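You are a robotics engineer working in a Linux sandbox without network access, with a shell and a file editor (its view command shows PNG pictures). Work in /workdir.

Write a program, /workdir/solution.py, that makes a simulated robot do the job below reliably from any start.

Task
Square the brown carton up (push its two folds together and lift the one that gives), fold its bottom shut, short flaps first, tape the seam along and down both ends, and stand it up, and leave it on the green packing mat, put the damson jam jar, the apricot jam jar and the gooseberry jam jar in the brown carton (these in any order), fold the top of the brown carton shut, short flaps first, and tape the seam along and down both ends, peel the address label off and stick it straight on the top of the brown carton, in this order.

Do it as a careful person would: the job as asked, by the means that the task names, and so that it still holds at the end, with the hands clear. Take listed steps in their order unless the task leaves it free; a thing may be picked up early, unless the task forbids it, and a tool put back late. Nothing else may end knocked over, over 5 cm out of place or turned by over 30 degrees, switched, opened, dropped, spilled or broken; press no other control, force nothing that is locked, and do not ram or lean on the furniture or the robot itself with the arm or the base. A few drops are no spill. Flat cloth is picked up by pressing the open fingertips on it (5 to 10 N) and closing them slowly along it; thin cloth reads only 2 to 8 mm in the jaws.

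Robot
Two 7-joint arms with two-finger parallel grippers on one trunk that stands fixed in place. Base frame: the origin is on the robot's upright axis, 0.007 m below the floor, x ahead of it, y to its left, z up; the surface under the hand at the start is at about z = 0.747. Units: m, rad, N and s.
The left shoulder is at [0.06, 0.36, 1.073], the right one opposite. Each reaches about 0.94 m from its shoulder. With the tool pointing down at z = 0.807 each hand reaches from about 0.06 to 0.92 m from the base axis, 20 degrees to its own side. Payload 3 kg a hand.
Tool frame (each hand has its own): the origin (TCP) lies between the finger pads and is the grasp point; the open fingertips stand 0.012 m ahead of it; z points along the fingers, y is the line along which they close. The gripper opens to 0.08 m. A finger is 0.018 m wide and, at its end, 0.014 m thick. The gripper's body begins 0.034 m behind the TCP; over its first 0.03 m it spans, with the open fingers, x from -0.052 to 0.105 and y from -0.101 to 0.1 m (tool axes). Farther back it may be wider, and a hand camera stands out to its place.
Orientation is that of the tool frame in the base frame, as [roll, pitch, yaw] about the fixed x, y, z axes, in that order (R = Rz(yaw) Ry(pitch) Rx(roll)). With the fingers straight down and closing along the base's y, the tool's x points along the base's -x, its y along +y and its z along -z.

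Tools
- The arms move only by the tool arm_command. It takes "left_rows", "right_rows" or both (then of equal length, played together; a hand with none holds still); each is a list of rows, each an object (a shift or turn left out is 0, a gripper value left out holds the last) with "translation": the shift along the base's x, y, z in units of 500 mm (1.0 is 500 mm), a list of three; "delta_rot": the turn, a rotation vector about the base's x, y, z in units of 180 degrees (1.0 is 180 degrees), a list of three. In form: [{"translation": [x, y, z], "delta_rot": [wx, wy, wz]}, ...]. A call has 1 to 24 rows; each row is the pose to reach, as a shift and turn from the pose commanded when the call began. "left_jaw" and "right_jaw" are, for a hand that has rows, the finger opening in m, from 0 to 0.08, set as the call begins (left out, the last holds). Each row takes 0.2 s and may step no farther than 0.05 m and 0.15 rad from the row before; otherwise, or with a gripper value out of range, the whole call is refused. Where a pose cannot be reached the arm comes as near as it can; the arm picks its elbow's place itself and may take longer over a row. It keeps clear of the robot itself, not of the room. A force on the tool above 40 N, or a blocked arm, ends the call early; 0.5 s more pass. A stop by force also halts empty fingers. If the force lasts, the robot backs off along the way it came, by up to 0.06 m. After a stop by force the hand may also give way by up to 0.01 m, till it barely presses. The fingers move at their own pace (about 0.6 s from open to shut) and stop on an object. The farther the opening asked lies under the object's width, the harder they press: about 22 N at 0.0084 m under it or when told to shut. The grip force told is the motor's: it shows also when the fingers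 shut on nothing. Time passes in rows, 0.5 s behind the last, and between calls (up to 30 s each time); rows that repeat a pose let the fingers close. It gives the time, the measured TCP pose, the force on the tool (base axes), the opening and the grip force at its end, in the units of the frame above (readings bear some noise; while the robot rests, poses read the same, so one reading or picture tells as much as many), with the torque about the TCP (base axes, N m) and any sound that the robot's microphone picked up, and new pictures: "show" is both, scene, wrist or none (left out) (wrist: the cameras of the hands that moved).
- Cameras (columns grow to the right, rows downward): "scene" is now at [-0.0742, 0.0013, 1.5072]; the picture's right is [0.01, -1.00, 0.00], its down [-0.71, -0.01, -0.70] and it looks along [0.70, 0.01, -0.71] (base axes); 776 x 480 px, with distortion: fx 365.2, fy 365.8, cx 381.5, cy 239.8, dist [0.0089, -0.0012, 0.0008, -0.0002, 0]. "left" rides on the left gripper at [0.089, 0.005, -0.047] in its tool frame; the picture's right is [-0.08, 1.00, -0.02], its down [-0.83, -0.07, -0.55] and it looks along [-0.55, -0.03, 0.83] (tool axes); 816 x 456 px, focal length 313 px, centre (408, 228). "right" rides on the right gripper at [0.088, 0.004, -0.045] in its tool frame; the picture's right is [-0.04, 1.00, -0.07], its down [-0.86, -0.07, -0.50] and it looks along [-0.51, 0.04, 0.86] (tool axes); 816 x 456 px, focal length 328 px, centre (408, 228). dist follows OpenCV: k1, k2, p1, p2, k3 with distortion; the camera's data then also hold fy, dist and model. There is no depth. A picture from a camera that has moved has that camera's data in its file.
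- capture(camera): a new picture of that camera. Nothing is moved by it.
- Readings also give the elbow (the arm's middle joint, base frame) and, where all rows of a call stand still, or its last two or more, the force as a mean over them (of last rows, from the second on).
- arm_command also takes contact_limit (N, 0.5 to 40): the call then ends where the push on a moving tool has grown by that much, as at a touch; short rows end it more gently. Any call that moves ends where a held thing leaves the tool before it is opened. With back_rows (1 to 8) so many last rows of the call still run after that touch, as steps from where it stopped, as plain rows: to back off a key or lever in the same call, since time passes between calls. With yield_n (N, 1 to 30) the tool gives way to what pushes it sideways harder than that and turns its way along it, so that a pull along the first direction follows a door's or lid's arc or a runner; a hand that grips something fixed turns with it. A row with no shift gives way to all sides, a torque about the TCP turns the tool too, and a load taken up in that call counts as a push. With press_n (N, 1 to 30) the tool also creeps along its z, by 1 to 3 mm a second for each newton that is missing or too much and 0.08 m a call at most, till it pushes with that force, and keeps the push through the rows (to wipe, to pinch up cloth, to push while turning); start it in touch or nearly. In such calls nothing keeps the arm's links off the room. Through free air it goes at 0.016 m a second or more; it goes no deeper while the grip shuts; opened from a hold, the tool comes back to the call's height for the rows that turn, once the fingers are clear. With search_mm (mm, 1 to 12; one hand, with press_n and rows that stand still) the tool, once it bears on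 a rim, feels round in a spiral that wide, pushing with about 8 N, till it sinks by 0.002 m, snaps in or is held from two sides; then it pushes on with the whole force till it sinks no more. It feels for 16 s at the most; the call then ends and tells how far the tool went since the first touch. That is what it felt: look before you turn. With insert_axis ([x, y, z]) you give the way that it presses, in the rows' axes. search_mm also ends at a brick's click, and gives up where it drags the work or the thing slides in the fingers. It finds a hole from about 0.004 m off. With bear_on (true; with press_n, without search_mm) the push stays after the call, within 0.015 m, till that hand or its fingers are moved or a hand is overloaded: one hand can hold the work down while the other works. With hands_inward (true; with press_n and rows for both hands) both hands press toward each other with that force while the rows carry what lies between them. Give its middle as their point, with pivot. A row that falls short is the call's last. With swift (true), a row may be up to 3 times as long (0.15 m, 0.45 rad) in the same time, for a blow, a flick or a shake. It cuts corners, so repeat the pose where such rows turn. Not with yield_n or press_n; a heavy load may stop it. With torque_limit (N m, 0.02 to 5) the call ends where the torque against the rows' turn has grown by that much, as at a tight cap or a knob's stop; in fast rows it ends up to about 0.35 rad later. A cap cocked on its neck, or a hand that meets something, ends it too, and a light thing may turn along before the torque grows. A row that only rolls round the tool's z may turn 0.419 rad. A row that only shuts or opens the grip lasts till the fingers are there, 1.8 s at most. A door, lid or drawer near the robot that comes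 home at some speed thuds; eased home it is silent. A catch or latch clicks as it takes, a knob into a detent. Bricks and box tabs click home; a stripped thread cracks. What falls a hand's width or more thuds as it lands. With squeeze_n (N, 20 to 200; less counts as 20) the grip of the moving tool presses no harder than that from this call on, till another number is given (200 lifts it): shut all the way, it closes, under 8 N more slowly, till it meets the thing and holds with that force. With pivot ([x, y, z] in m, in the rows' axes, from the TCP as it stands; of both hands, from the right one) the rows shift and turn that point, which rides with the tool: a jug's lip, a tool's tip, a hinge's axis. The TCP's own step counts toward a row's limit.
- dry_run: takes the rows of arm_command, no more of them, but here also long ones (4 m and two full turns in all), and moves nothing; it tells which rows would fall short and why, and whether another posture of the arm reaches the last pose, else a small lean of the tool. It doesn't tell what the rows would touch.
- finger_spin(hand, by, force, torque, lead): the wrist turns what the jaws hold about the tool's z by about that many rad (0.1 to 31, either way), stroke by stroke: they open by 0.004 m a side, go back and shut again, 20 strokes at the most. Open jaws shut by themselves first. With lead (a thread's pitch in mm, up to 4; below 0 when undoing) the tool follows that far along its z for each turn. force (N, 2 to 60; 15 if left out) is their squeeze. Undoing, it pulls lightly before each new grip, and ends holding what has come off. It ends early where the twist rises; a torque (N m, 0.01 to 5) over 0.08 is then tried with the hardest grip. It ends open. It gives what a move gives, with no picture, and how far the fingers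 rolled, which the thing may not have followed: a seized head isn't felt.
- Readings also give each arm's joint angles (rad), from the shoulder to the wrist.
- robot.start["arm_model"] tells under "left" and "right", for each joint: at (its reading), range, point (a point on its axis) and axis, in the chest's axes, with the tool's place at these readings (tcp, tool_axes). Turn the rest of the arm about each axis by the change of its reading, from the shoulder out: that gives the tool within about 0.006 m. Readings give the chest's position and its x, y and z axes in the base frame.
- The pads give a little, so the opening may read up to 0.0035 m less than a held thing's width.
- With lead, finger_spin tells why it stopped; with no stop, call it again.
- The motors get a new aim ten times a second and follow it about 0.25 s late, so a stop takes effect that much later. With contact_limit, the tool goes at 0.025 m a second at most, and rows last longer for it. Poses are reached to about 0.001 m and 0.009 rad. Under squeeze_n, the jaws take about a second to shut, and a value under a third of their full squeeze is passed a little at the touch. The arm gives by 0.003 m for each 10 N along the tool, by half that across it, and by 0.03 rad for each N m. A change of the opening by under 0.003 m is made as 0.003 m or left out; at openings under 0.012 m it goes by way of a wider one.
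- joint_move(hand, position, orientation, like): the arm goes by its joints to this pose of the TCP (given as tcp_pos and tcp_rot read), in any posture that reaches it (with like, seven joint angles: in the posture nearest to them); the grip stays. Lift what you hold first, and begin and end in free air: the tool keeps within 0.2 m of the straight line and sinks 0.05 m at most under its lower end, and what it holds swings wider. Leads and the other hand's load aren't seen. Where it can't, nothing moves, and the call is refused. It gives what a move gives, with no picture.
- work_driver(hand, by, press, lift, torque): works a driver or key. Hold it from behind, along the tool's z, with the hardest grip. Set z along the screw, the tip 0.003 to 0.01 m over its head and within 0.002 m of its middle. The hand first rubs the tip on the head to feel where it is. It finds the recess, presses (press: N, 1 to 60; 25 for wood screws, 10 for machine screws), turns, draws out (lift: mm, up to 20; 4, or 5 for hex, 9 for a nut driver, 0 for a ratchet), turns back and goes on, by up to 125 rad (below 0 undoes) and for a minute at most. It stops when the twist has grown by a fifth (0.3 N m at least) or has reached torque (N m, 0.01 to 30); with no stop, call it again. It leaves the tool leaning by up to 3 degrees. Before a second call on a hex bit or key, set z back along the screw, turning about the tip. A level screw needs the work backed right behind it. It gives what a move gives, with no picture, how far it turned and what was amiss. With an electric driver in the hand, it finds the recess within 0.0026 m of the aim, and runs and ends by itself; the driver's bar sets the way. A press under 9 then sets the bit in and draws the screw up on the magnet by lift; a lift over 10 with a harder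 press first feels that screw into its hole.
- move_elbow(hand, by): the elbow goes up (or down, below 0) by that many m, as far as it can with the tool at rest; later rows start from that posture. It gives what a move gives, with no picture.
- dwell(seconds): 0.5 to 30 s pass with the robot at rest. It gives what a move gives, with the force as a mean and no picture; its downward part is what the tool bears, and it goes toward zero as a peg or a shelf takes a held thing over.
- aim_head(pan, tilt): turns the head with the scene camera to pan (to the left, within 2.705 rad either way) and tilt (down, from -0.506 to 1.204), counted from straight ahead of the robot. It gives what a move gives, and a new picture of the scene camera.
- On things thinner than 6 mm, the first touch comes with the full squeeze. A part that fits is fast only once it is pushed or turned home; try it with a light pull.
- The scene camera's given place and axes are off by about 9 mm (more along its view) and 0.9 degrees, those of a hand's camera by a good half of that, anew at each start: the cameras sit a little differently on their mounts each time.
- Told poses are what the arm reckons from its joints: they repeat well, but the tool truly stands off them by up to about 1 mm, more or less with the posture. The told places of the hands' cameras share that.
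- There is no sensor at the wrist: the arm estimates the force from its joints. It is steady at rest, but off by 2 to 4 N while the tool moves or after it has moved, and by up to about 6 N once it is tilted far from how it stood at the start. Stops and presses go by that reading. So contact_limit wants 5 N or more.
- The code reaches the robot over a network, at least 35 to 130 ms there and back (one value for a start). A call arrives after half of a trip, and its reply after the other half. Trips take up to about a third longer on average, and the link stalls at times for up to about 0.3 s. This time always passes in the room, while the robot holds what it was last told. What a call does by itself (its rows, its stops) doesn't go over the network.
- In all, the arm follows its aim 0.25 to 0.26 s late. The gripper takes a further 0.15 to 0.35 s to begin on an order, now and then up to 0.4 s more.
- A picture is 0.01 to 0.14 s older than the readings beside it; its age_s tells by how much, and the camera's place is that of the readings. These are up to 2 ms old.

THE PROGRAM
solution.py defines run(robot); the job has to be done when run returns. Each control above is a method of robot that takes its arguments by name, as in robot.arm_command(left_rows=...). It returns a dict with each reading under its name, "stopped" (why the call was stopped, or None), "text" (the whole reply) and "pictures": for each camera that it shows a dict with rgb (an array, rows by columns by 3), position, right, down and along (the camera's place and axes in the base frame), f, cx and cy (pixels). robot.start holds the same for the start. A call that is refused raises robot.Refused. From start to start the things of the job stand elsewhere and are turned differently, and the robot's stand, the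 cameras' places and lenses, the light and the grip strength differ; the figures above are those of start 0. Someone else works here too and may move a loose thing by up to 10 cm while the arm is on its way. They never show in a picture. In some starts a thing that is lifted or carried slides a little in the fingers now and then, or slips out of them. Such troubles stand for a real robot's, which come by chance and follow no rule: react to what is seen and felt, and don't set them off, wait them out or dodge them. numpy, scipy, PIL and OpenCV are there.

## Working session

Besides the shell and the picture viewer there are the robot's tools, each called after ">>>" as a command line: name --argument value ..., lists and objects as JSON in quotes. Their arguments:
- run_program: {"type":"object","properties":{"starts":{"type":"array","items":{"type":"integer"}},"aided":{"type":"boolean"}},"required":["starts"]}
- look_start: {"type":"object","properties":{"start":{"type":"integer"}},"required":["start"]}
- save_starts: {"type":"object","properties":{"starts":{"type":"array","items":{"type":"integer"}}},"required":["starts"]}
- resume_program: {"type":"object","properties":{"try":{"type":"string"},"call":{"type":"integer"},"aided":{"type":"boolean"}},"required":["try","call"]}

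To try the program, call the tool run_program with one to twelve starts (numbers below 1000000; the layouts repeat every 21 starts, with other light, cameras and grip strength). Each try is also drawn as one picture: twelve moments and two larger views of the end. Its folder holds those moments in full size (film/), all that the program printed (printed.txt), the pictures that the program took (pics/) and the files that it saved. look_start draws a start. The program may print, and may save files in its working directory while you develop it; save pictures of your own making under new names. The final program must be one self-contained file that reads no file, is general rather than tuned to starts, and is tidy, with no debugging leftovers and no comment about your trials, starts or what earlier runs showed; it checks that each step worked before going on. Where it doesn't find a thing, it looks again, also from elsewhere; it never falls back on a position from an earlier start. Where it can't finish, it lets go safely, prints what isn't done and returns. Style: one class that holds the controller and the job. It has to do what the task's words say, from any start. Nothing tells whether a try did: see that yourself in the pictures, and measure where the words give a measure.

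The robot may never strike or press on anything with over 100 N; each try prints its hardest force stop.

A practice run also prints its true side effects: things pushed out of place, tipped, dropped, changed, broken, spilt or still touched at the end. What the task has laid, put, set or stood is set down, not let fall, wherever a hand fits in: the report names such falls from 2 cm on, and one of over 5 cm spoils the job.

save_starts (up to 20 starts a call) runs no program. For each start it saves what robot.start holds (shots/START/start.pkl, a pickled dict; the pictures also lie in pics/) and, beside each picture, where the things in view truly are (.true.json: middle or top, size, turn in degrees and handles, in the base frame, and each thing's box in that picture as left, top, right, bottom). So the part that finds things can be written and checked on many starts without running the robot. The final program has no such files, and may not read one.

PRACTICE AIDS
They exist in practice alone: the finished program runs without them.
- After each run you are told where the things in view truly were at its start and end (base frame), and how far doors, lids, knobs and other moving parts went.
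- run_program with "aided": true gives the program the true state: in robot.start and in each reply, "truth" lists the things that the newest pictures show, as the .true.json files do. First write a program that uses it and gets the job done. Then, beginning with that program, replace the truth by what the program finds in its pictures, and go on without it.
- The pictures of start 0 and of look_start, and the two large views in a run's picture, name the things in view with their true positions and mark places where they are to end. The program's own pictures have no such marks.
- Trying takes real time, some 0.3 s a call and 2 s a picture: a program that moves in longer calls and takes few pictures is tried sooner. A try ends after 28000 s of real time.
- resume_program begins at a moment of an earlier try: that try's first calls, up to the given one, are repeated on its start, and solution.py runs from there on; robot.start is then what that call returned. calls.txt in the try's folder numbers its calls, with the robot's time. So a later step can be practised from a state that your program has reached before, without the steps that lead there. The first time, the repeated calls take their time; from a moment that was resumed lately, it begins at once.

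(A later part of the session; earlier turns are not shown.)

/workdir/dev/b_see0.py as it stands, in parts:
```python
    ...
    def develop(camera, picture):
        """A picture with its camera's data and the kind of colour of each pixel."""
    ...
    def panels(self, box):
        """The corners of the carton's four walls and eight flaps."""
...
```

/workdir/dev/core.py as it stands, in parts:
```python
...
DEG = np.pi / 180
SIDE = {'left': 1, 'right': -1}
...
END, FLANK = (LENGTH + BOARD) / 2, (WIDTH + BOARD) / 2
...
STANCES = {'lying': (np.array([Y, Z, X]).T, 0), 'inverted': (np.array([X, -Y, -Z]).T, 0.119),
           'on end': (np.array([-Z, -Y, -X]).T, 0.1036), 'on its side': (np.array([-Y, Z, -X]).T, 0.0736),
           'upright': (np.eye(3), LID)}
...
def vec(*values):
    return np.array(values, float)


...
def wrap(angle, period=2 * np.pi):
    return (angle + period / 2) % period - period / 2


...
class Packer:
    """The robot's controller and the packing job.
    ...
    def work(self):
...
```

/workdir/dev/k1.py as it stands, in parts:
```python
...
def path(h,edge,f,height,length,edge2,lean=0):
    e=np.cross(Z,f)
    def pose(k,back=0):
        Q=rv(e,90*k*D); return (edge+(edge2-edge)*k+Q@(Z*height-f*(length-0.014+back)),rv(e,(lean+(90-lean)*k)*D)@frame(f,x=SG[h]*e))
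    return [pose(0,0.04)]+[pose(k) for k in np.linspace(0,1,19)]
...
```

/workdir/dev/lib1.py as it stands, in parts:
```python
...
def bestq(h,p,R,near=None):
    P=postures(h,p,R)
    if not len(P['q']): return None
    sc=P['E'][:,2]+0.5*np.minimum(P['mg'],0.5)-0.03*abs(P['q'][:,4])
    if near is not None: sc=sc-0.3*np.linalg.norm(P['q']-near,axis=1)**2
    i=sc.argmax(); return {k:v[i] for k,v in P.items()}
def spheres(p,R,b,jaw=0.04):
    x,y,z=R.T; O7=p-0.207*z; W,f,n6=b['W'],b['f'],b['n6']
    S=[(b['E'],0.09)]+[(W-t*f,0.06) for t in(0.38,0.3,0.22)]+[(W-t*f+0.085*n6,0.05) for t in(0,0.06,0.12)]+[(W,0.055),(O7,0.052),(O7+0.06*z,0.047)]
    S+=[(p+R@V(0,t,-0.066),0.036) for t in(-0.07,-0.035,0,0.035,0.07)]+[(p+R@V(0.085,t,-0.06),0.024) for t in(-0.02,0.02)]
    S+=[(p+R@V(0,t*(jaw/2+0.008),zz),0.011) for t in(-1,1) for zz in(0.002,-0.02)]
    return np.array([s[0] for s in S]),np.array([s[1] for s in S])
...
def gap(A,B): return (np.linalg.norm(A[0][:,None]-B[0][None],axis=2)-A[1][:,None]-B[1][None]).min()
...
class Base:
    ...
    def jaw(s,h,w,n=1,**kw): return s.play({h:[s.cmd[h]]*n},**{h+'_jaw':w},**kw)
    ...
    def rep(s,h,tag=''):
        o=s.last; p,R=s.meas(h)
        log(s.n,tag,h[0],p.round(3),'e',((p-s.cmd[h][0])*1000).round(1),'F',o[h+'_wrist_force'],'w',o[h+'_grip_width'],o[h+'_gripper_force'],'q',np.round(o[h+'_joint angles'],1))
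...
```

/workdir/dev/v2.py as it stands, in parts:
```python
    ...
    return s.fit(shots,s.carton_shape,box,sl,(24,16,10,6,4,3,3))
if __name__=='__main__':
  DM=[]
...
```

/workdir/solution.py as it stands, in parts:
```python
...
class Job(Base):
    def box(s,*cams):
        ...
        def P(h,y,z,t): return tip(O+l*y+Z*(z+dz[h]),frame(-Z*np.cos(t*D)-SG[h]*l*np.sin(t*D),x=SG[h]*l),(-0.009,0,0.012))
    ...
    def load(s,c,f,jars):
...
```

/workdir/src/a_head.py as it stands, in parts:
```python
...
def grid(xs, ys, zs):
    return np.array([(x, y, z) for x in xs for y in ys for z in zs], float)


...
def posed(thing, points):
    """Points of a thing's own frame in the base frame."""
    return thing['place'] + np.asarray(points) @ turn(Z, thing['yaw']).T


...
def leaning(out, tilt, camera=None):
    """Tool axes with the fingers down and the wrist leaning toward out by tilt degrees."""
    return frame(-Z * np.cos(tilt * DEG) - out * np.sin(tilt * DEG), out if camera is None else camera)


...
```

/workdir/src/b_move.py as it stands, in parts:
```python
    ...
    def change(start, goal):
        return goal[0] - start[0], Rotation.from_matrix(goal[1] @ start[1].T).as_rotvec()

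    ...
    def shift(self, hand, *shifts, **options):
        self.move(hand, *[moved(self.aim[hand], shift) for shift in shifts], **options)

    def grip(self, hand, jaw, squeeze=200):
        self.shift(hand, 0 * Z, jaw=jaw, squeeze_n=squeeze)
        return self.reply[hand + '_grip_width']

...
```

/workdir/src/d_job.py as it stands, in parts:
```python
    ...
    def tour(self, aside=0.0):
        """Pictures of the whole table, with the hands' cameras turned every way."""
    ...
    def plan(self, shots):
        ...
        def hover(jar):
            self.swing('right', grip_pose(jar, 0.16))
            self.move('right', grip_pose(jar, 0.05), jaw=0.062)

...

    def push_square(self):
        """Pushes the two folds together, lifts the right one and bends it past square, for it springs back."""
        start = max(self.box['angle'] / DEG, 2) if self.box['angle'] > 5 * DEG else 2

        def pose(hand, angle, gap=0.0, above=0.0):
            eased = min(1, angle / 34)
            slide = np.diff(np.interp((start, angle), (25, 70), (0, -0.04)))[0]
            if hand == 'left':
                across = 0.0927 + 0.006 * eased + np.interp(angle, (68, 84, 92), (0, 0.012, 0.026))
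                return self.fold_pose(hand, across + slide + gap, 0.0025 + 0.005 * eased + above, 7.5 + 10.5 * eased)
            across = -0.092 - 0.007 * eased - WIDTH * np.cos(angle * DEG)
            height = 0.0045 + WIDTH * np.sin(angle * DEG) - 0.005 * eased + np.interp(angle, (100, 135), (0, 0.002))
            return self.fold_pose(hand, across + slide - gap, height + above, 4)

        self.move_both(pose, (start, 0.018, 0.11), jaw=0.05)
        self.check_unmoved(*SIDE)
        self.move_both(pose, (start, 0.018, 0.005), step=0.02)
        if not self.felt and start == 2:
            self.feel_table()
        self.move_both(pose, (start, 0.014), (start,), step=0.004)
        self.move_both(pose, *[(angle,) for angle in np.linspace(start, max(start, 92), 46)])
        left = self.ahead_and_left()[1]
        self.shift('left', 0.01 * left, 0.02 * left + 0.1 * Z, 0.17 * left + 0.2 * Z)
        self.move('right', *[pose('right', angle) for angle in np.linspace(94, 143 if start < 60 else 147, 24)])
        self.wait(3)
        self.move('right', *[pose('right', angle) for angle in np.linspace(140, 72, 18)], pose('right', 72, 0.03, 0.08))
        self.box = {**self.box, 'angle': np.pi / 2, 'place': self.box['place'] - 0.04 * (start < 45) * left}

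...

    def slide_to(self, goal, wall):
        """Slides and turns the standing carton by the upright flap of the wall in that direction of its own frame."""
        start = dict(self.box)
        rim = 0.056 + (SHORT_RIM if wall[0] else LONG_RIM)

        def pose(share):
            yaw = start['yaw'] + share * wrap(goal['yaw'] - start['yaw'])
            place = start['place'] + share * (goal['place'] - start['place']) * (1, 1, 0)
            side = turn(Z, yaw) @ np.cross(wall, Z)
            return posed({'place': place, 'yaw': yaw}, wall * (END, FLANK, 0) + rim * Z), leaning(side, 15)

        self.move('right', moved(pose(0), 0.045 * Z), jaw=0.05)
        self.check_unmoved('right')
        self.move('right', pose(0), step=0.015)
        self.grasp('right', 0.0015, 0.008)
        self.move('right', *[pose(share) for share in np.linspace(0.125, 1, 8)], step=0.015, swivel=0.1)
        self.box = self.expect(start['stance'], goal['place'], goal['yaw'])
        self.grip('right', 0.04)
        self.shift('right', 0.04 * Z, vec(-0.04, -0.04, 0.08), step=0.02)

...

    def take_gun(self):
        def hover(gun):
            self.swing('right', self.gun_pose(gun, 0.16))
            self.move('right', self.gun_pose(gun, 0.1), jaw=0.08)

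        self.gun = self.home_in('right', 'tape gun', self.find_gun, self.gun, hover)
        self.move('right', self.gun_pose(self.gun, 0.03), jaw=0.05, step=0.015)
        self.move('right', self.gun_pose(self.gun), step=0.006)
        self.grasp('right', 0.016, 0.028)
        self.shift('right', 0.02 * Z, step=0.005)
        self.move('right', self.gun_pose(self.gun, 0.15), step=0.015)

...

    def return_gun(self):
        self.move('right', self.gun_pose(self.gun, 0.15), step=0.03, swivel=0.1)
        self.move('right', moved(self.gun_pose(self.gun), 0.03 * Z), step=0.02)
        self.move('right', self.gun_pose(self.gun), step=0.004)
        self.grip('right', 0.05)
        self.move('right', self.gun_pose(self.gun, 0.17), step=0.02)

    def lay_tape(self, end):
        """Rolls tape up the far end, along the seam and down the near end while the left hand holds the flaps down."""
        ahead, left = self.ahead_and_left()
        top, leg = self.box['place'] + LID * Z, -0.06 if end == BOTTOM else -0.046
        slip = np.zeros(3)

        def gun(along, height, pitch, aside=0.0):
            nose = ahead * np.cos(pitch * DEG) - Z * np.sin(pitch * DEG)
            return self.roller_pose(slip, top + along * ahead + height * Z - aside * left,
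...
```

```bash
cd /workdir && cat dev/lib1.py dev/go.sh dev/see.sh dev/mont.py dev/hist.py dev/data.py
```

```text
import numpy as np, cv2, json, pickle
from scipy.spatial.transform import Rotation as Rot
np.set_printoptions(precision=4, suppress=True, linewidth=200)
def unit(v):
    v=np.asarray(v,float); return v/np.linalg.norm(v)
def rv(axis,a): return Rot.from_rotvec(unit(axis)*a).as_matrix()
def frame(z,y=None,x=None):
    z=unit(z)
    if y is not None:
        y=np.asarray(y,float); y=unit(y-z*(y@z)); x=np.cross(y,z)
    else:
        x=np.asarray(x,float); x=unit(x-z*(x@z)); y=np.cross(z,x)
    return np.column_stack([x,y,z])
X,Y,Z=np.eye(3)
D=np.pi/180
def down(yaw): return frame(-Z,y=[-np.sin(yaw),np.cos(yaw),0])
def V(*a): return np.array(a,float)
def tip(pt,R,off): return (pt-R@V(*off),R)
LO=V(-2.86,-1.728,-2.86,0.105,-2.86,-0.576,-3.648); HI=V(2.86,1.728,2.86,3.037,2.86,3.124,2.077)
def sang(a,b,n): return np.arctan2((np.cross(a,b)*n).sum(-1),(a*b).sum(-1))
def postures(h,p,R,n=230):
    m=V(1,-1 if h=='left' else 1,1); p=p*m; x=R[:,0]*m; z=R[:,2]*m; y=np.cross(z,x)
    S=V(0.06,-0.36,1.073); q7=np.tile(np.linspace(LO[6],HI[6],n),2); br=np.repeat([1,-1],n)
    x6=-np.outer(np.cos(q7),x)+np.outer(np.sin(q7),y); n6=np.cross(x6,z)
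    W=p-0.207*z-0.088*x6; d=W-S
    with np.errstate(invalid='ignore'):
        q4=0.467+np.arccos(((d*d).sum(1)-0.3266**2-0.3928**2)/(2*0.3266*0.3928))
        df=0.384+0.316*np.cos(q4)+0.0825*np.sin(q4); dp=-0.0825-0.316*np.sin(q4)+0.0825*np.cos(q4)
        a,b=d@z,(d*x6).sum(1); q6=(np.arctan2(b,a)+br*np.arccos(df/np.hypot(a,b))+np.pi)%(2*np.pi)-np.pi
        f=np.outer(np.cos(q6),z)+x6*np.sin(q6)[:,None]; fp=(d-f*df[:,None])/dp[:,None]; n4=np.cross(f,fp)
        g=f*np.cos(q4)[:,None]-fp*np.sin(q4)[:,None]
        s=np.sign(np.cross(Z,g)[:,0]*n4[:,0]+np.cross(Z,g)[:,1]*n4[:,1])
        q1=np.arctan2(s*g[:,1],s*g[:,0]); q2=s*np.arccos(g[:,2])
        q=np.column_stack([q1,q2,sang(np.column_stack([-np.sin(q1),np.cos(q1),0*q1]),n4,g),q4,sang(n4,n6,f),q6,q7])
        mg=np.minimum(q-LO,HI-q).min(1); ok=mg>0
    E=W-0.384*f+0.0825*fp
    return dict(q=q[ok],mg=mg[ok],E=(E*m)[ok],W=(W*m)[ok],f=(f*m)[ok],n6=(n6*m)[ok],n4=(n4*m)[ok])
def bestq(h,p,R,near=None):
    P=postures(h,p,R)
    if not len(P['q']): return None
    sc=P['E'][:,2]+0.5*np.minimum(P['mg'],0.5)-0.03*abs(P['q'][:,4])
    if near is not None: sc=sc-0.3*np.linalg.norm(P['q']-near,axis=1)**2
    i=sc.argmax(); return {k:v[i] for k,v in P.items()}
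def spheres(p,R,b,jaw=0.04):
    x,y,z=R.T; O7=p-0.207*z; W,f,n6=b['W'],b['f'],b['n6']
    S=[(b['E'],0.09)]+[(W-t*f,0.06) for t in(0.38,0.3,0.22)]+[(W-t*f+0.085*n6,0.05) for t in(0,0.06,0.12)]+[(W,0.055),(O7,0.052),(O7+0.06*z,0.047)]
    S+=[(p+R@V(0,t,-0.066),0.036) for t in(-0.07,-0.035,0,0.035,0.07)]+[(p+R@V(0.085,t,-0.06),0.024) for t in(-0.02,0.02)]
    S+=[(p+R@V(0,t*(jaw/2+0.008),zz),0.011) for t in(-1,1) for zz in(0.002,-0.02)]
    return np.array([s[0] for s in S]),np.array([s[1] for s in S])
def chk(h,poses,zt=0.747,tag=''):
    near=None;out=[]
    for p,R in poses:
        b=bestq(h,p,R,near)
        if b is None: print(tag,'  NONE',p); out.append(None); continue
        near=b['q']; C,r=spheres(p,R,b); low=C[:,2]-r-zt
        print(tag,' q',b['q'].round(2),'mg %.2f Ez %.2f armlow %.3f handlow %.3f'%(b['mg'],b['E'][2],low[:10].min(),low[10:17].min()),'W',b['W'].round(2))
        out.append((C,r))
    return out
def gap(A,B): return (np.linalg.norm(A[0][:,None]-B[0][None],axis=2)-A[1][:,None]-B[1][None]).min()
LOG=open('log.txt','w')
def log(*a): print(*a,file=LOG,flush=True)
class Base:
    def __init__(s,robot,model=None):
        s.r=robot; s.last=robot.start
        if 'left_tcp_pos' not in s.last: s.last=robot.dwell(seconds=0.5)
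        s.cmd={h:s.meas(h) for h in('left','right')}
        s.T={}; s.fresh=set(); s.n=0; s.mounts={}; s.hist=[]
        s.take(robot.start); s.n=0
    def take(s,o):
        s.n+=1
        if 'left_tcp_pos' in o: s.last=o
        tr=o.get('truth')
        if tr:
            for t in tr: s.T[t['name']]=t; s.fresh.add(t['name'])
        for h,pic in o.get('pictures',{}).items():
            if h!='scene' and h not in s.mounts:
                p0,R0=s.meas(h); C=R0.T@np.column_stack([pic['right'],pic['down'],pic['along']])
                s.mounts[h]=(R0.T@(pic['position']-p0),Rot.from_matrix(C).as_matrix())
        with open('hist.pkl','ab') as f: pickle.dump({k:v for k,v in o.items() if k!='pictures'},f)
        return o
    def meas(s,h):
        return np.array(s.last[h+'_tcp_pos']),Rot.from_euler('xyz',s.last[h+'_tcp_rot']).as_matrix()
    def move(s,left=None,right=None,step=0.04,turn=0.13,**kw):
        return s.via(left=[left] if left else None,right=[right] if right else None,step=step,turn=turn,**kw)
    def via(s,left=None,right=None,step=0.04,turn=0.13,**kw):
        goals={h:[s.cmd[h]]+list(g) for h,g in(('left',left),('right',right)) if g is not None}
        paths={h:[] for h in goals}
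        for i in range(1,len(next(iter(goals.values())))):
            n=1
            for h,g in goals.items():
                n=max(n,int(np.ceil(np.linalg.norm(g[i][0]-g[i-1][0])/step)),int(np.ceil(Rot.from_matrix(g[i][1]@g[i-1][1].T).magnitude()/turn)))
            for h,g in goals.items():
                (p0,R0),(p,R)=g[i-1],g[i]; w=Rot.from_matrix(R@R0.T).as_rotvec()
                paths[h]+=[(p0+(np.asarray(p)-p0)*k/n,Rot.from_rotvec(w*k/n).as_matrix()@R0) for k in range(1,n+1)]
        return s.play(paths,**kw)
    def play(s,paths,**kw):
        n=len(next(iter(paths.values())))
        for i in range(0,n,24):
            a={}
            for h,P in paths.items():
                p0,R0=s.cmd[h]
                a[h+'_rows']=[dict(translation=list(map(float,(p-p0)/0.5)),delta_rot=list(map(float,Rot.from_matrix(R@R0.T).as_rotvec()/np.pi))) for p,R in P[i:i+24]]
            s.fresh=set()
            o=s.take(s.r.arm_command(**a,**kw))
            if not kw.get('show'): s.fresh=set()
            for h,P in paths.items(): s.cmd[h]=P[i:i+24][-1]
            ex=s.extra(o)
            if ex: log('  !',s.n,*ex)
            if o['stopped'] or 'out of reach' in o['text']:
                for h in (('left','right') if 'passed its limit' in o['text'] else paths): s.cmd[h]=s.meas(h)
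                break
        return o
    def extra(s,o): return [l for l in o['text'].split('\n') if not l.startswith(('t:','left_','right_','chest','head pan','stops so far')) and 'joints allow' not in l and 'as was asked' not in l]
    def jm(s,h,p,R,like=None):
        b=bestq(h,p,R); q=like if like is not None else None if b is None else b['q']
        kw={} if q is None else dict(like=list(map(float,q)))
        o=s.take(s.r.joint_move(hand=h,position=list(map(float,p)),orientation=list(map(float,Rot.from_matrix(R).as_euler('xyz'))),**kw))
        log('  jm',h,None if q is None else np.round(q,2),np.round(o[h+'_joint angles'],2),*s.extra(o))
        s.cmd[h]=(np.array(p),R); return o
    def cap(s,*cs):
        for c in cs: o=s.take(s.r.capture(camera=c))
        return o
    def campose(s,h,pos,tgt,up):
        if h not in s.mounts: s.cap(h)
        c,C=s.mounts[h]
        W=frame(np.array(tgt)-np.array(pos),y=-np.array(up,float))
        R=W@C.T
        return np.array(pos)-R@c,R
    def hold(s,h,n=3,**kw): return s.play({h:[s.cmd[h]]*n},**kw)
    def jaw(s,h,w,n=1,**kw): return s.play({h:[s.cmd[h]]*n},**{h+'_jaw':w},**kw)
    def by(s,h,d,**kw): return s.move(**{h:(s.cmd[h][0]+d,s.cmd[h][1])},**kw)
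    def rep(s,h,tag=''):
        o=s.last; p,R=s.meas(h)
        log(s.n,tag,h[0],p.round(3),'e',((p-s.cmd[h][0])*1000).round(1),'F',o[h+'_wrist_force'],'w',o[h+'_grip_width'],o[h+'_gripper_force'],'q',np.round(o[h+'_joint angles'],1))
    def tr(s,*names):
        for n in names:
            for k,t in s.T.items():
                if n in k: log('   T','' if k in s.fresh else 'OLD',{a:b for a,b in t.items() if a not in('box','moves','shut_open','size')})
    def ang(s,tag=''):
        log(s.n,tag,'A',' '.join('%s=%g'%(''.join(w[0] for w in k.replace('brown carton ','').replace(' flap','').split()),t['now']) for k,t in sorted(s.T.items()) if 'now' in t and k in s.fresh))
#!/bin/bash
cd /workdir; cat dev/lib1.py dev/prim.py "$@" > solution.py; python3 -m py_compile solution.py; date
#!/bin/bash
# see.sh [scale] [cols] : log and the hand pictures of the last run
cd /workdir; R=$(ls -d runs/* | tail -1); echo $R; date; cat $R/log.txt | cut -c1-260; grep -A12 Traceback $R/printed.txt
python3 dev/mont.py m ${2:-3} ${1:-0.6} $(ls $R/pics/*.png | grep -v /000_ | grep -E "${3:-left|right}") $(ls $R/pics/*scene.png | tail -1)
import sys,cv2,numpy as np,glob
# usage: mont.py out cols scale files...   (file may have suffix :r to rotate by 180, or :x0,y0,x1,y1 crop)
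out,cols,sc=sys.argv[1],int(sys.argv[2]),float(sys.argv[3])
ims=[]
for f in sys.argv[4:]:
    p=f.split(':')
    for g in sorted(glob.glob(p[0])):
        im=cv2.imread(g)
        for o in p[1:]:
            if o=='r': im=im[::-1,::-1].copy()
            else:
                x0,y0,x1,y1=map(int,o.split(',')); im=im[y0:y1,x0:x1]
        im=cv2.resize(im,None,fx=sc,fy=sc,interpolation=cv2.INTER_CUBIC if sc>1 else cv2.INTER_AREA)
        cv2.putText(im,g.split('/')[-1][:-4],(3,14),0,0.45,(0,255,255),1)
        ims.append(im)
h=max(i.shape[0] for i in ims); w=max(i.shape[1] for i in ims)
rows=(len(ims)+cols-1)//cols
M=np.zeros((rows*h,cols*w,3),np.uint8)
for k,i in enumerate(ims): M[k//cols*h:k//cols*h+i.shape[0],k%cols*w:k%cols*w+i.shape[1]]=i
cv2.imwrite('/workdir/pics/'+out+'.png',M); print(M.shape)
import pickle,sys
def hist(r):
    f=open(r+'/hist.pkl','rb'); H=[]
    while True:
        try: H.append(pickle.load(f))
        except EOFError: return H
import sys,glob,json,pickle,numpy as np,cv2
sys.path.insert(0,'/workdir/dev')
from hist import hist
np.set_printoptions(precision=4, suppress=True, linewidth=200)
def pic(f):
    f=f[:-4]; p=json.load(open(f+'.json'))
    for k in('position','right','down','along'): p[k]=np.array(p[k])
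    p['rgb']=cv2.imread(f+'.png')[:,:,::-1].copy(); return p
def truth(r,upto=None):
    T={}
    for o in hist(r)[:upto]:
        for t in o.get('truth') or []: T['red tape gun' if 'tape gun' in t['name'] else t['name']]=t
    return T
RUNS=sorted(glob.glob('/workdir/runs/04[78]_*'))
def survey(r):
    fs=[f for f in sorted(glob.glob(r+'/pics/*.png'))]
    return [(f.split('_')[-1][:-4],pic(f)) for f in fs]
```

```bash
cd /workdir && cat > dev/wrap.py <<'EOF'

# ================= development harness =================
import pickle, sys, time, traceback, base64
np.set_printoptions(precision=3, suppress=True, linewidth=200)
LOG=open('log.txt','w')
def log(*a): print(*a,file=LOG,flush=True)
def _pivots(th):
    u=vec(-np.cos(th),np.sin(th),0); n=vec(-np.sin(th),-np.cos(th),0); P={}
    for e,g in(('top',1),('bottom',-1)):
        P['front '+e]=(vec(0,-0.0718,0.048*g),-g*X); P['back '+e]=(vec(0,-0.0682,0.048*g)+0.14*u,g*X)
        P['right '+e]=(vec(-0.1,-0.07,0.0443*g)+0.07*u+0.0018*n,g*u); P['left '+e]=(vec(0.1,-0.07,0.0443*g)+0.07*u-0.0018*n,-g*u)
    return P
class Tap:
    def __init__(s,robot):
        s.r=robot; s.Refused=robot.Refused; s.n=N0; s.T={}; s.fresh=set(); s.t=0; s.cpu=time.process_time()
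        s.start=robot.start
        if 'left_tcp_pos' not in s.start: s.start=s.dwell(seconds=0.5)
    def __getattr__(s,name):
        def call(**kw):
            f=sys._getframe(1); chain=[]
            while f:
                n=f.f_code.co_name
                if n not in('order','glide','move','shift','move_both','attempt','achieve','<lambda>','<listcomp>','<genexpr>','work','run','<module>','step') and f.f_globals is globals(): chain.append((n,f.f_lineno))
                f=f.f_back
            who='<'.join(n for n,_ in chain[:2])+(':%d'%chain[0][1] if chain else '')
            try: o=getattr(s.r,name)(**kw)
            except s.Refused as e:
                log('  !! REFUSED',who,name,kw.get('hand'),np.round(kw.get('position',0),3),str(e)[:200]); raise
            s.n+=1
            if name!='capture': s.fresh=set()
            else:
                for t in o.get('truth') or []: s.T[t['name']]=t; s.fresh.add(t['name'])
            with open('hist.pkl','ab') as f: pickle.dump({**{k:v for k,v in o.items() if k!='pictures'},'who':who,'call':name,'n':s.n},f)
            cpu=time.process_time()-s.cpu; s.cpu+=cpu
            if name not in('capture',) and not who.startswith('look'):
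                hs=[h for h in SIDE if h+'_rows' in kw or kw.get('hand')==h or name=='dwell']
                ex=[l for l in o['text'].split('\n') if not l.startswith(('t:','left_','right_','chest','head pan','stops so far')) and 'joints allow' not in l and 'as was asked' not in l]
                log(s.n,'t%.0f'%o['t'],who,*['%s%s F%s w%.4f'%(h[0].upper(),np.array(o[h+'_tcp_pos']),np.round(o[h+'_wrist_force']).astype(int),o[h+'_grip_width']) for h in hs],*(['!']+ex if ex else []),'cpu %.0f'%cpu if cpu>3 else '')
            return o
        return call
KEYS=('trim','table','felt','jars','spots','box','mat','gun','label','bay','bench')
class Dev(Packer):
    def truebox(s):
        r=s.robot; th=None
        for n,f in(('left',lambda a:a),('right',lambda a:a),('back',lambda a:180-a)):
            if 'brown carton %s wall'%n in r.fresh: th=f(r.T['brown carton %s wall'%n]['now'])*DEG
        if th is None: th=getattr(s,'th',np.pi/2)
        s.th=th; A=[];B=[]
        for k,(p,ax) in _pivots(th).items():
            n='brown carton '+k+' flap'
            if n in r.fresh:
                t=r.T[n]
                for e in(-0.05,0.05): A.append(p+e*ax); B.append(vec(*t['pivot'])+e*vec(*t['axis']))
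        if len(A)<6: return
        A=np.array(A);B=np.array(B); R,e=Rotation.align_vectors(B-B.mean(0),A-A.mean(0)); R=R.as_matrix()
        o=B.mean(0)-R@A.mean(0)
        c=o+R@(vec(0,-0.0736,0) if s.box['stance']=='lying' else vec(-0.07*np.cos(th),0.07*np.sin(th)-0.07,0))
        Q=Rotation.from_matrix(R@STANCES[s.box['stance']][0].T).as_euler('xyz')/DEG
        fl=[[r.T['brown carton %s %s flap'%(w,e)]['now'] if 'brown carton %s %s flap'%(w,e) in r.fresh else np.nan for w in('front','left','back','right')] for e in('bottom','top')]
        log('   TRUE err',((s.box['place']-c)*1000).round(1),'rpy',Q.round(1),'ang %.1f'%(th/DEG),np.round(fl).ravel())
    def show(s,tag):
        b=s.box
        log(s.robot.n,'== %s'%tag,b['stance'],b['place'],'yaw %.1f ang %.1f'%(b['yaw']/DEG,b['angle']/DEG),(b['flaps']/DEG).round().ravel(),'match %.2f'%b.get('match',0))
        s.truebox()
    def save(s):
        pickle.dump({k:getattr(s,k) for k in KEYS},open('state_%d.pkl'%s.robot.n,'wb'))
    def inspect(s,*a,**k):
        Packer.inspect(s,*a,**k); s.show('inspect'); s.save()
    def survey(s):
        Packer.survey(s); s.show('survey')
        for k in('mat','gun','label','bay','bench'): log('   ',k,getattr(s,k)['place'],'%.1f'%(getattr(s,k)['yaw']/DEG),'%.2f'%getattr(s,k).get('match',0))
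        log('    jars',[j['place'] for j in s.jars.values()],'spots',list(s.spots.values()))
        s.save()
    def calibrate(s,doubt):
        if s.overview: return Packer.calibrate(s,doubt)
    def feel_table(s):
        Packer.feel_table(s); log('   felt',s.felt,'true',s.robot.T.get('green packing mat',{}).get('top'))
    def gauge_gun(s):
        o=Packer.gauge_gun(s); log('   slip',o); return o
    def home_in(s,hand,name,*a):
        o=Packer.home_in(s,hand,name,*a)
        log('   homed',name,o['place'],'%.1f %.2f'%(o.get('yaw',0)/DEG,o['match']),[(t.get('centre',t.get('top')),t.get('yaw')) for n,t in s.robot.T.items() if name.split()[0] in n and n in s.robot.fresh and 'feeder' not in n]); return o
    def attempt(s,action,*a):
        def act(*a):
            try: action(*a)
            except InterruptedError as e: log(s.robot.n,'!! SNAG',str(e)[:200]); raise
        return Packer.attempt(s,act,*a)
    def steps(s):
        def wrapped(i,name,f):
            def step():
                log(s.robot.n,'#### STEP',i,name); s.save()
                try: f()
                except Exception as e: log('#### FAILED',traceback.format_exc()[-600:]); raise
            return name,step
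        return [wrapped(i,*st) for i,st in enumerate(Packer.steps(s))][FIRST:LAST]
def run(robot):
    d=Dev(Tap(robot))
    if STATE: d.__dict__.update(pickle.loads(base64.b64decode(STATE)))
    if 'custom' in globals(): custom(d)
    else: d.work()
    log(d.robot.n,'#### END t%.0f cpu %.0f'%(d.reply['t'],time.process_time()))
EOF
cat > dev/build.py <<'EOF'
#!/usr/bin/env python3
"""build.py [final] | [first=N last=N state=run/call extra=file]"""
import sys,base64,glob,py_compile,os
os.chdir('/workdir')
a=dict(x.split('=') if '=' in x else (x,1) for x in sys.argv[1:])
core=''.join(open(f).read() for f in sorted(glob.glob('src/*.py')))
open('dev/core.py','w').write(core)
if 'final' not in a:
    st='';n0=0
    if 'state' in a:
        r,n=a['state'].split('/'); n0=int(n); st=base64.b64encode(open(glob.glob('runs/%s*/state_%s.pkl'%(r,n))[0],'rb').read()).decode()
    core+='\nFIRST,LAST,N0,STATE=%s,%s,%d,%r\n'%(a.get('first',0),a.get('last',None),int(a.get('n0',n0)),st)+open('dev/wrap.py').read()
    if 'extra' in a: core+=open(a['extra']).read()
open('solution.py','w').write(core); py_compile.compile('solution.py',doraise=True); os.system('date'); print(core.count('\n'),'lines')
EOF
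chmod +x dev/build.py; dev/build.py; head -5 runs/041_start0/calls.txt; ls runs/048_start54 runs/048_start54/pics | head -40; python3 - <<'EOF'
import pickle,numpy as np
L=pickle.load(open('/workdir/dev/lay.pkl','rb'))
print(type(L)); k=L[0] if isinstance(L,list) else L[list(L)[0]]
print({a:(type(b) if a=='free' else b) for a,b in k.items()})
EOF
```

```text
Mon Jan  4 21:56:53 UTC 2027
1315 lines
1 2.0 s joint_move
2 4.2 s joint_move
3 4.3 s capture
4 6.7 s arm_command
5 6.9 s capture
runs/048_start54:
calls.txt
film
film.png
hist.pkl
log.txt
pics
printed.txt
solution.py

runs/048_start54/pics:
000_left.json
000_left.png
000_right.json
000_right.png
000_scene.json
000_scene.png
003_left.json
003_left.png
003_right.json
003_right.png
003_scene.json
003_scene.png
004_left.json
004_left.png
004_right.json
004_right.png
005_left.json
005_left.png
005_right.json
005_right.png
007_left.json
007_left.png
007_right.json
007_right.png
<class 'dict'>
{'box': {'place': array([ 0.74228739, -0.01771429,  0.74737046]), 'yaw': np.float64(-0.16339381181505352), 'angle': 0.03490658503988659, 'flaps': array([[0., 0., 0., 0.],
       [0., 0., 0., 0.]]), 'stance': array([[0., 0., 1.],
       [1., 0., 0.],
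       [0., 1., 0.]]), 'match': np.float64(0.8924343798250128)}, 'mat': {'place': array([ 0.71220947, -0.04370538,  0.74737046]), 'yaw': np.float64(-0.08373592731723226), 'score': np.float64(0.5143943951994071), 'match': np.float64(0.5934065934065934)}, 'gun': {'place': array([ 0.86521606, -0.43946916,  0.74737046]), 'yaw': np.float64(-0.2220879900271971), 'score': np.float64(0.48969109560221136), 'match': np.float64(0.6751361161524501)}, 'label': {'place': array([0.77828964, 0.28863899, 0.82277509]), 'yaw': np.float64(0.08677668468078853), 'score': np.float64(0.651088803333659), 'match': np.float64(0.8770491803278688)}, 'jars': [{'place': array([ 0.51810322, -0.10400027,  0.8095309 ]), 'yaw': np.float64(0.0), 'score': np.float64(0.8774794783025237), 'match': np.float64(0.6309523809523809)}, {'place': array([ 0.5523411 , -0.33043536,  0.80858129]), 'yaw': np.float64(0.0), 'score': np.float64(0.7685839067572089), 'match': np.float64(0.5095238095238095)}, {'place': array([ 0.77049075, -0.29674982,  0.81009417]), 'yaw': np.float64(0.0), 'score': np.float64(0.7908695735432106), 'match': np.float64(0.5435897435897435)}], 'table': np.float64(0.7473704639197728), 'trim': {'scene': array([ 8.87454584e-05,  1.92061014e-03,  7.99247454e-03, -3.31003574e-03,
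        1.42462444e-03,  3.56592492e-03]), 'left': array([-0.00223595, -0.00146575, -0.00351166, -0.00150887, -0.01135225,
       -0.00523433]), 'right': array([ 0.00235631, -0.0021815 ,  0.01933608,  0.00686554,  0.00060149,
       -0.00232156])}, 'free': <class 'numpy.ndarray'>}
```

```bash
cd /workdir && cat > dev/mock.py <<'EOF'
"""mock.py [layouts...] [-v]: kinematic dry run of the whole job, lists reach and clearance troubles"""
import sys,os,pickle,glob,numpy as np
os.chdir('/tmp'); sys.path.insert(0,'/workdir/dev')
import lib1,data
exec(''.join(open(f).read() for f in sorted(glob.glob('/workdir/src/*.py'))))
np.set_printoptions(precision=3,suppress=True,linewidth=200)
L=pickle.load(open('/workdir/dev/lay.pkl','rb')); L=list(L.values())
def boxdist(C,S):
    o=S[0]; E=np.array([S[4]-o,S[2]-o,S[1]-o]); n=np.linalg.norm(E,axis=1); q=abs((C-S.mean(0))@(E.T/n))-n/2
    return np.linalg.norm(np.maximum(q,0),axis=1)+np.minimum(q.max(1),0)
HANDPTS=np.vstack([grid((-0.032,0,0.032),np.linspace(-0.1,0.1,9),(-0.036,-0.07,-0.1)),grid((-0.052,),(-0.02,0.02),(-0.06,-0.1)),grid((0.06,0.085,0.105),(-0.03,0,0.03),(-0.04,-0.08))])
class Fake:
    class Refused(Exception): pass
    def __init__(s):
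        s.P={'left':(vec(.6,.2,1.09),leaning(-X,0)),'right':(vec(.507,-.274,1.033),leaning(-X,0))}; s.q={h:None for h in SIDE}; s.jaw={h:.08 for h in SIDE}; s.t=0; s.S={}; s.rep={}; s.n=0; s.trace=[]
        s.start=s.reply()
    def reply(s):
        o={'t':s.t,'stopped':None,'text':''}
        for h in SIDE: o.update({h+'_tcp_pos':s.P[h][0].tolist(),h+'_tcp_rot':Rotation.from_matrix(s.P[h][1]).as_euler('xyz').tolist(),h+'_wrist_force':[0,0,0],h+'_grip_width':s.jaw[h] or 0.022})
        return o
    def who(s):
        f=sys._getframe(1); c=[]
        while f:
            n=f.f_code.co_name
            if hasattr(Packer,n) and n not in('order','glide','move','shift','move_both','attempt','achieve','work','swing','grip','grasp','touch','home_in','inspect'): c.append(n+(':%d'%f.f_lineno if not c else ''))
            f=f.f_back
        return c[0] if c else 'inspect'
    def note(s,h,k,v):
        d=s.rep.setdefault((s.w,h[0]),{}); d[k]=min(d.get(k,9),v)
    def at(s,h,p,R,free=False):
        s.P[h]=(p,R); b=lib1.bestq(h,p,R,None if free else s.q[h]); J=s.job
        s.trace.append((s.w,h,p,R))
        if b is None: s.note(h,'REACH',-1); return
        if not free and s.q[h] is not None: s.note(h,'jump',0.6-abs(b['q']-s.q[h]).max())
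        s.q[h]=b['q']; C,r=s.S[h]=lib1.spheres(p,R,b,s.jaw[h])
        H=p+HANDPTS@R.T; A=np.vstack([C[:10],H]); ra=np.r_[r[:10],np.zeros(len(H))]
        s.note(h,'table',(A[:,2]-ra).min()-J.table)
        if J.box is not None and not s.w.startswith(('tip_up','tumble','slide_to','push_square','drag')): s.note(h,'carton',min((boxdist(A,S)-ra).min() for S in J.panels(J.box)))
        A=np.vstack([A,C[17:]]); ra=np.r_[ra,r[17:]]
        if J.label:
            s.note(h,'feeder',(boxdist(A,posed(J.label,grid((-.02,.1),(-.06,.06),(-.075,0))))-ra).min())
            if not s.w.startswith(('take_gun','return_gun','lay_tape')): s.note(h,'gun',min((boxdist(A,posed(J.gun,g))-ra).min() for g in(grid((-.05,.12),(-.07,.05),(0,.055)),grid((-.188,-.06),(-.038,-.016),(0,.044)))))
            for k,j in J.jars.items():
                if k!=J.cur: q=A-j['place']; q=np.c_[np.hypot(q[:,0],q[:,1])-0.026,q[:,2]]; s.note(h,'jar',(np.linalg.norm(np.maximum(q,0),axis=1)+np.minimum(q.max(1),0)-ra).min())
        if len(s.S)==2: s.note(h,'arms',lib1.gap(*s.S.values()))
    def arm_command(s,**kw):
        s.w=s.who(); P0=dict(s.P); hs=[h for h in SIDE if h+'_rows' in kw]; s.n+=1
        for h in hs: s.jaw[h]=kw.get(h+'_jaw',s.jaw[h]); assert 0<=s.jaw[h]<=0.08
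        for i in range(len(kw[hs[0]+'_rows'])):
            for h in hs:
                r=kw[h+'_rows'][i]; p=P0[h][0]+vec(*r['translation'])*.5; R=Rotation.from_rotvec(vec(*r['delta_rot'])*np.pi).as_matrix()@P0[h][1]
                a,b=Packer.change(s.P[h],(p,R)); assert np.linalg.norm(a)<=.05 and np.linalg.norm(b)<=.15
                s.at(h,p,R)
            s.t+=.2
        s.t+=.6; return s.reply()
    def joint_move(s,hand,position,orientation,like):
        s.w=s.who()+'J'; s.n+=1; p0,R0=s.P[hand]; p,R=vec(*position),Rotation.from_euler('xyz',orientation).as_matrix()
        s.note(hand,'jmlow',min(p0[2],p[2])-s.job.table-0.13)
        s.at(hand,p,R,True); s.t+=2.5; return s.reply()
    def dwell(s,seconds): s.t+=seconds; return s.reply()
class Mock(Packer):
    cur=None; pics=0
    def look(s,*c): s.pics+=len(c); return []
    def check_unmoved(s,*h): s.pics+=1+len(h)
    def calibrate(s,d): pass
    def find_carton(s,shots,box,loose): return {**box,'match':1}
    def survey(s):
        d=pickle.loads(pickle.dumps(L[s.i])); s.table=d['table']; s.tour()
        s.box={**d['box'],'stance':'lying'}; s.mat,s.gun,s.label,s.trim=d['mat'],d['gun'],d['label'],d['trim']; s.jars=dict(zip(LIDS,d['jars']))
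        s.plan([s.develop(c,p) for c,p in data.survey([r for r in data.RUNS if r.endswith('start%d'%(42+s.i))][0])[3:]])
    def home_in(s,hand,name,find,thing,hover): hover(thing); s.pics+=2; return thing
    def lift_jar(s,kind,h): s.cur=kind; return Packer.lift_jar(s,kind,h)
    def park_jar(s,kind): Packer.park_jar(s,kind); s.cur=None
    def touch(s,hand,depth): s.shift(hand,-0.009*Z); return 0.007
    def grasp(s,hand,a,b): s.grip(hand,0)
    def gauge_gun(s): return np.zeros(3)
    def jar_is_in(s,k): s.jars.pop(k); return True
    def tape_cover(s): return 1,1,1
    def holds_label(s): return True
    def find_stuck_label(s): return {**s.box,'place':posed(s.box,vec(0,0.035,LID))}
def go(i):
    f=Fake(); m=Mock(f); m.i=i; f.job=m; m.work(); return f,m
if __name__=='__main__':
    ids=[int(a) for a in sys.argv[1:] if a.isdigit()] or range(21); agg={}
    for i in ids:
        f,m=go(i)
        if '-q' not in sys.argv: print(i,'t %.0f calls %d pics %d'%(f.t,f.n,m.pics),'bay',m.bay['place'][:2],round(m.bay['yaw']/DEG),'bench',m.bench['place'][:2],*[v[:2] for v in m.spots.values()])
        for k,d in f.rep.items():
            for a,v in d.items():
                if v<(0.004 if a!='jump' else 0): agg.setdefault((k,a),[]).append((i,v))
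    for (k,a),v in agg.items(): print(*k,a,'min %.3f'%min(x for _,x in v),'all' if len(v)==len(ids) else [i for i,_ in v])
EOF
time python3 dev/mock.py 0
```

```text
The carton is packed, taped and labelled.
0 t 719 calls 309 pics 115 bay [ 0.67  -0.004] 0 bench [ 0.668 -0.061] [ 0.521 -0.65 ] [ 0.601 -0.657] [ 0.68  -0.663]
crease_bottom_short_flaps:852 l carton min -0.001 all
crease_bottom_short_flaps:852 r carton min -0.001 all
lay_tape:1009 l carton min -0.001 all
flare_long_flaps:1058 l carton min 0.003 all
flare_long_flaps:1058 r carton min 0.003 all
flare_near_flap:1074 l arms min 0.003 all
flare_near_flap:1075 l carton min 0.003 all
load_jar:1087 r jump min -0.148 all
load_jar:1088 r carton min -0.001 all
load_jar:1089 r carton min -0.002 all
load_jar:1090 r carton min 0.000 all
load_jar:1091 r carton min -0.001 all
crease_top:1115 l carton min 0.000 all
crease_top:1118 r carton min -0.002 all
crease_top:1121 l carton min 0.000 all
crease_top:1123 l carton min 0.000 all
crease_top:1121 r carton min -0.002 all
crease_top:1123 r carton min 0.000 all
real	0m5.826s
user	0m5.731s
sys	0m0.152s
```

```bash
cd /workdir
time python3 dev/mock.py | grep -v "^The carton"
```

```text
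0 t 719 calls 309 pics 115 bay [ 0.67  -0.004] 0 bench [ 0.668 -0.061] [ 0.521 -0.65 ] [ 0.601 -0.657] [ 0.68  -0.663]
1 t 732 calls 316 pics 120 bay [0.656 0.031] 0 bench [ 0.713 -0.112] [ 0.547 -0.618] [ 0.627 -0.627] [ 0.706 -0.636]
2 t 731 calls 317 pics 120 bay [ 0.675 -0.113] 0 bench [ 0.715 -0.1  ] [ 0.55  -0.748] [ 0.63  -0.755] [ 0.557 -0.668]
3 t 722 calls 308 pics 115 bay [ 0.64  -0.058] 0 bench [ 0.667 -0.06 ] [ 0.539 -0.649] [ 0.618 -0.654] [ 0.698 -0.658]
4 t 718 calls 308 pics 115 bay [0.608 0.021] 8 bench [ 0.695 -0.078] [ 0.6   -0.649] [ 0.68  -0.649] [ 0.6   -0.569]
5 t 718 calls 306 pics 115 bay [0.6   0.086] 0 bench [ 0.68  -0.024] [ 0.578 -0.545] [ 0.658 -0.544] [ 0.577 -0.465]
6 t 720 calls 308 pics 115 bay [ 0.64  -0.099] 0 bench [ 0.682 -0.07 ] [ 0.572 -0.655] [ 0.652 -0.657] [ 0.732 -0.659]
7 t 733 calls 314 pics 120 bay [0.666 0.004] 0 bench [ 0.721 -0.075] [ 0.644 -0.573] [ 0.744 -0.595] [ 0.616 -0.503]
8 t 734 calls 317 pics 120 bay [ 0.65  -0.011] 0 bench [ 0.66 -0.06] [ 0.498 -0.676] [ 0.578 -0.683] [ 0.658 -0.69 ]
9 t 721 calls 308 pics 115 bay [ 0.62  -0.061] 0 bench [ 0.672 -0.098] [ 0.526 -0.718] [ 0.606 -0.724] [ 0.685 -0.731]
10 t 735 calls 317 pics 120 bay [ 0.65  -0.131] 0 bench [ 0.686 -0.182] [ 0.51 -0.78] [ 0.589 -0.789] [ 0.669 -0.798]
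11 t 719 calls 308 pics 115 bay [ 0.602 -0.028] 0 bench [ 0.687 -0.074] [ 0.553 -0.64 ] [ 0.632 -0.644] [ 0.712 -0.648]
12 t 733 calls 317 pics 120 bay [ 0.624 -0.152] 0 bench [ 0.701 -0.141] [ 0.543 -0.747] [ 0.622 -0.754] [ 0.549 -0.667]
13 t 736 calls 316 pics 120 bay [ 0.67 -0.07] 0 bench [ 0.722 -0.092] [ 0.682 -0.673] [ 0.748 -0.636] [ 0.673 -0.594]
14 t 740 calls 317 pics 120 bay [ 0.662 -0.001] 0 bench [ 0.71  -0.075] [ 0.654 -0.603] [ 0.734 -0.595] [ 0.647 -0.523]
15 t 714 calls 308 pics 115 bay [ 0.639 -0.045] 0 bench [ 0.711 -0.104] [ 0.563 -0.649] [ 0.642 -0.667] [ 0.723 -0.664]
16 t 714 calls 308 pics 115 bay [ 0.62  -0.049] 0 bench [ 0.686 -0.062] [ 0.64  -0.652] [ 0.72  -0.643] [ 0.632 -0.572]
17 t 718 calls 308 pics 115 bay [ 0.61  -0.127] 0 bench [ 0.678 -0.096] [ 0.517 -0.712] [ 0.597 -0.719] [ 0.677 -0.725]
18 t 719 calls 308 pics 115 bay [ 0.621 -0.056] 0 bench [ 0.691 -0.084] [ 0.532 -0.619] [ 0.611 -0.626] [ 0.691 -0.634]
19 t 716 calls 306 pics 115 bay [ 0.645 -0.002] 0 bench [ 0.704 -0.003] [ 0.609 -0.526] [ 0.688 -0.524] [ 0.607 -0.446]
20 t 716 calls 307 pics 115 bay [0.631 0.063] 0 bench [ 0.682 -0.055] [ 0.553 -0.568] [ 0.633 -0.573] [ 0.713 -0.578]
crease_bottom_short_flaps:852 l carton min -0.001 all
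crease_bottom_short_flaps:852 r carton min -0.001 all
lay_tape:1009 l carton min -0.001 all
flare_long_flaps:1058 l carton min 0.003 all
flare_long_flaps:1058 r carton min 0.003 all
flare_near_flap:1074 l arms min -0.006 [0, 1, 2, 3, 4, 5, 6, 7, 8, 9, 10, 11, 12, 13, 14, 15, 16, 17, 18, 20]
flare_near_flap:1075 l carton min 0.003 all
load_jar:1087 r jump min -0.148 [0, 8]
load_jar:1088 r carton min -0.001 all
load_jar:1089 r carton min -0.002 all
load_jar:1090 r carton min 0.000 all
load_jar:1091 r carton min -0.001 all
crease_top:1115 l carton min 0.000 all
crease_top:1118 r carton min -0.002 all
crease_top:1121 l carton min 0.000 all
crease_top:1123 l carton min -0.000 all
crease_top:1121 r carton min -0.002 all
crease_top:1123 r carton min -0.000 all
lay_tape:1022 r jump min -1.264 [1, 7, 10, 13, 15, 16, 18, 19]
return_gun:980 r jump min -1.650 [1, 4, 10, 17, 20]
crease_top:1123 l arms min 0.000 [1, 2, 4, 5, 6, 7, 11, 12, 13, 14, 15, 16, 17, 18, 19, 20]
crease_top:1121 r arms min 0.002 [1, 2, 5, 7, 13, 15, 16, 18, 19]
tip_up:810 r jump min -0.771 [2, 3, 9, 14, 15]
lay_tape:1010 r REACH min -1.000 [2, 7, 13, 19]
lay_tape:1018 r jump min -0.154 [2, 9, 10, 15, 16]
feel_table:781 r gun min 0.000 [3]
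feel_table:782 r gun min -0.005 [3]
push_square:768 r gun min -0.004 [3]
lay_tape:1004 r jump min -0.218 [3]
lay_tape:1010 r jump min -0.286 [4, 13, 19]
lift_jar:694 r gun min -0.009 [5, 9, 10, 19]
lift_jar:695 r gun min -0.006 [5, 9, 10]
lift_jar:696 r gun min -0.002 [5, 9, 10]
make_room:714 r jump min -2.418 [5, 7, 8, 19]
return_gun:981 r jump min -1.925 [5, 6, 11, 12, 14, 16, 20]
peel_label:1149 l REACH min -1.000 [5, 11, 18, 19]
peel_label:1150 l REACH min -1.000 [5, 11, 18, 19]
peel_label:1151 l REACH min -1.000 [5, 11, 18, 19]
peel_label:1152 l REACH min -1.000 [5, 11, 18, 19]
peel_label:1153 l REACH min -1.000 [5, 11, 18, 19]
peel_label:1153 l jump min -0.060 [5, 19]
tip_up:814 r jump min -0.347 [6, 13, 17, 18]
park_jar:707 r jar min 0.001 [7]
lay_tape:1011 r REACH min -1.000 [7, 13]
return_gun:982 r jump min -2.401 [7, 13]
crease_top:1128 l arms min 0.002 [7, 13]
crease_top:1128 r arms min 0.002 [7, 13]
peel_label:1149 l jump min -1.625 [7]
stick_label:1184 l REACH min -1.000 [10]
lay_tape:1019 r jump min -0.348 [11, 12, 17]
drag:731 r REACH min -1.000 [14, 19]
peel_label:1147 l jump min -1.975 [18]
lay_label:1157 l jump min -1.300 [18]
drag:727 r REACH min -1.000 [19]
drag:728 r REACH min -1.000 [19]
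drag:730 r REACH min -1.000 [19]
drag:737 r REACH min -1.000 [19]
tip_up:814 r REACH min -1.000 [19]
tip_up:816 r REACH min -1.000 [19]
tip_up:817 r REACH min -1.000 [19]
real	2m14.466s
user	2m12.838s
sys	0m1.701s
```

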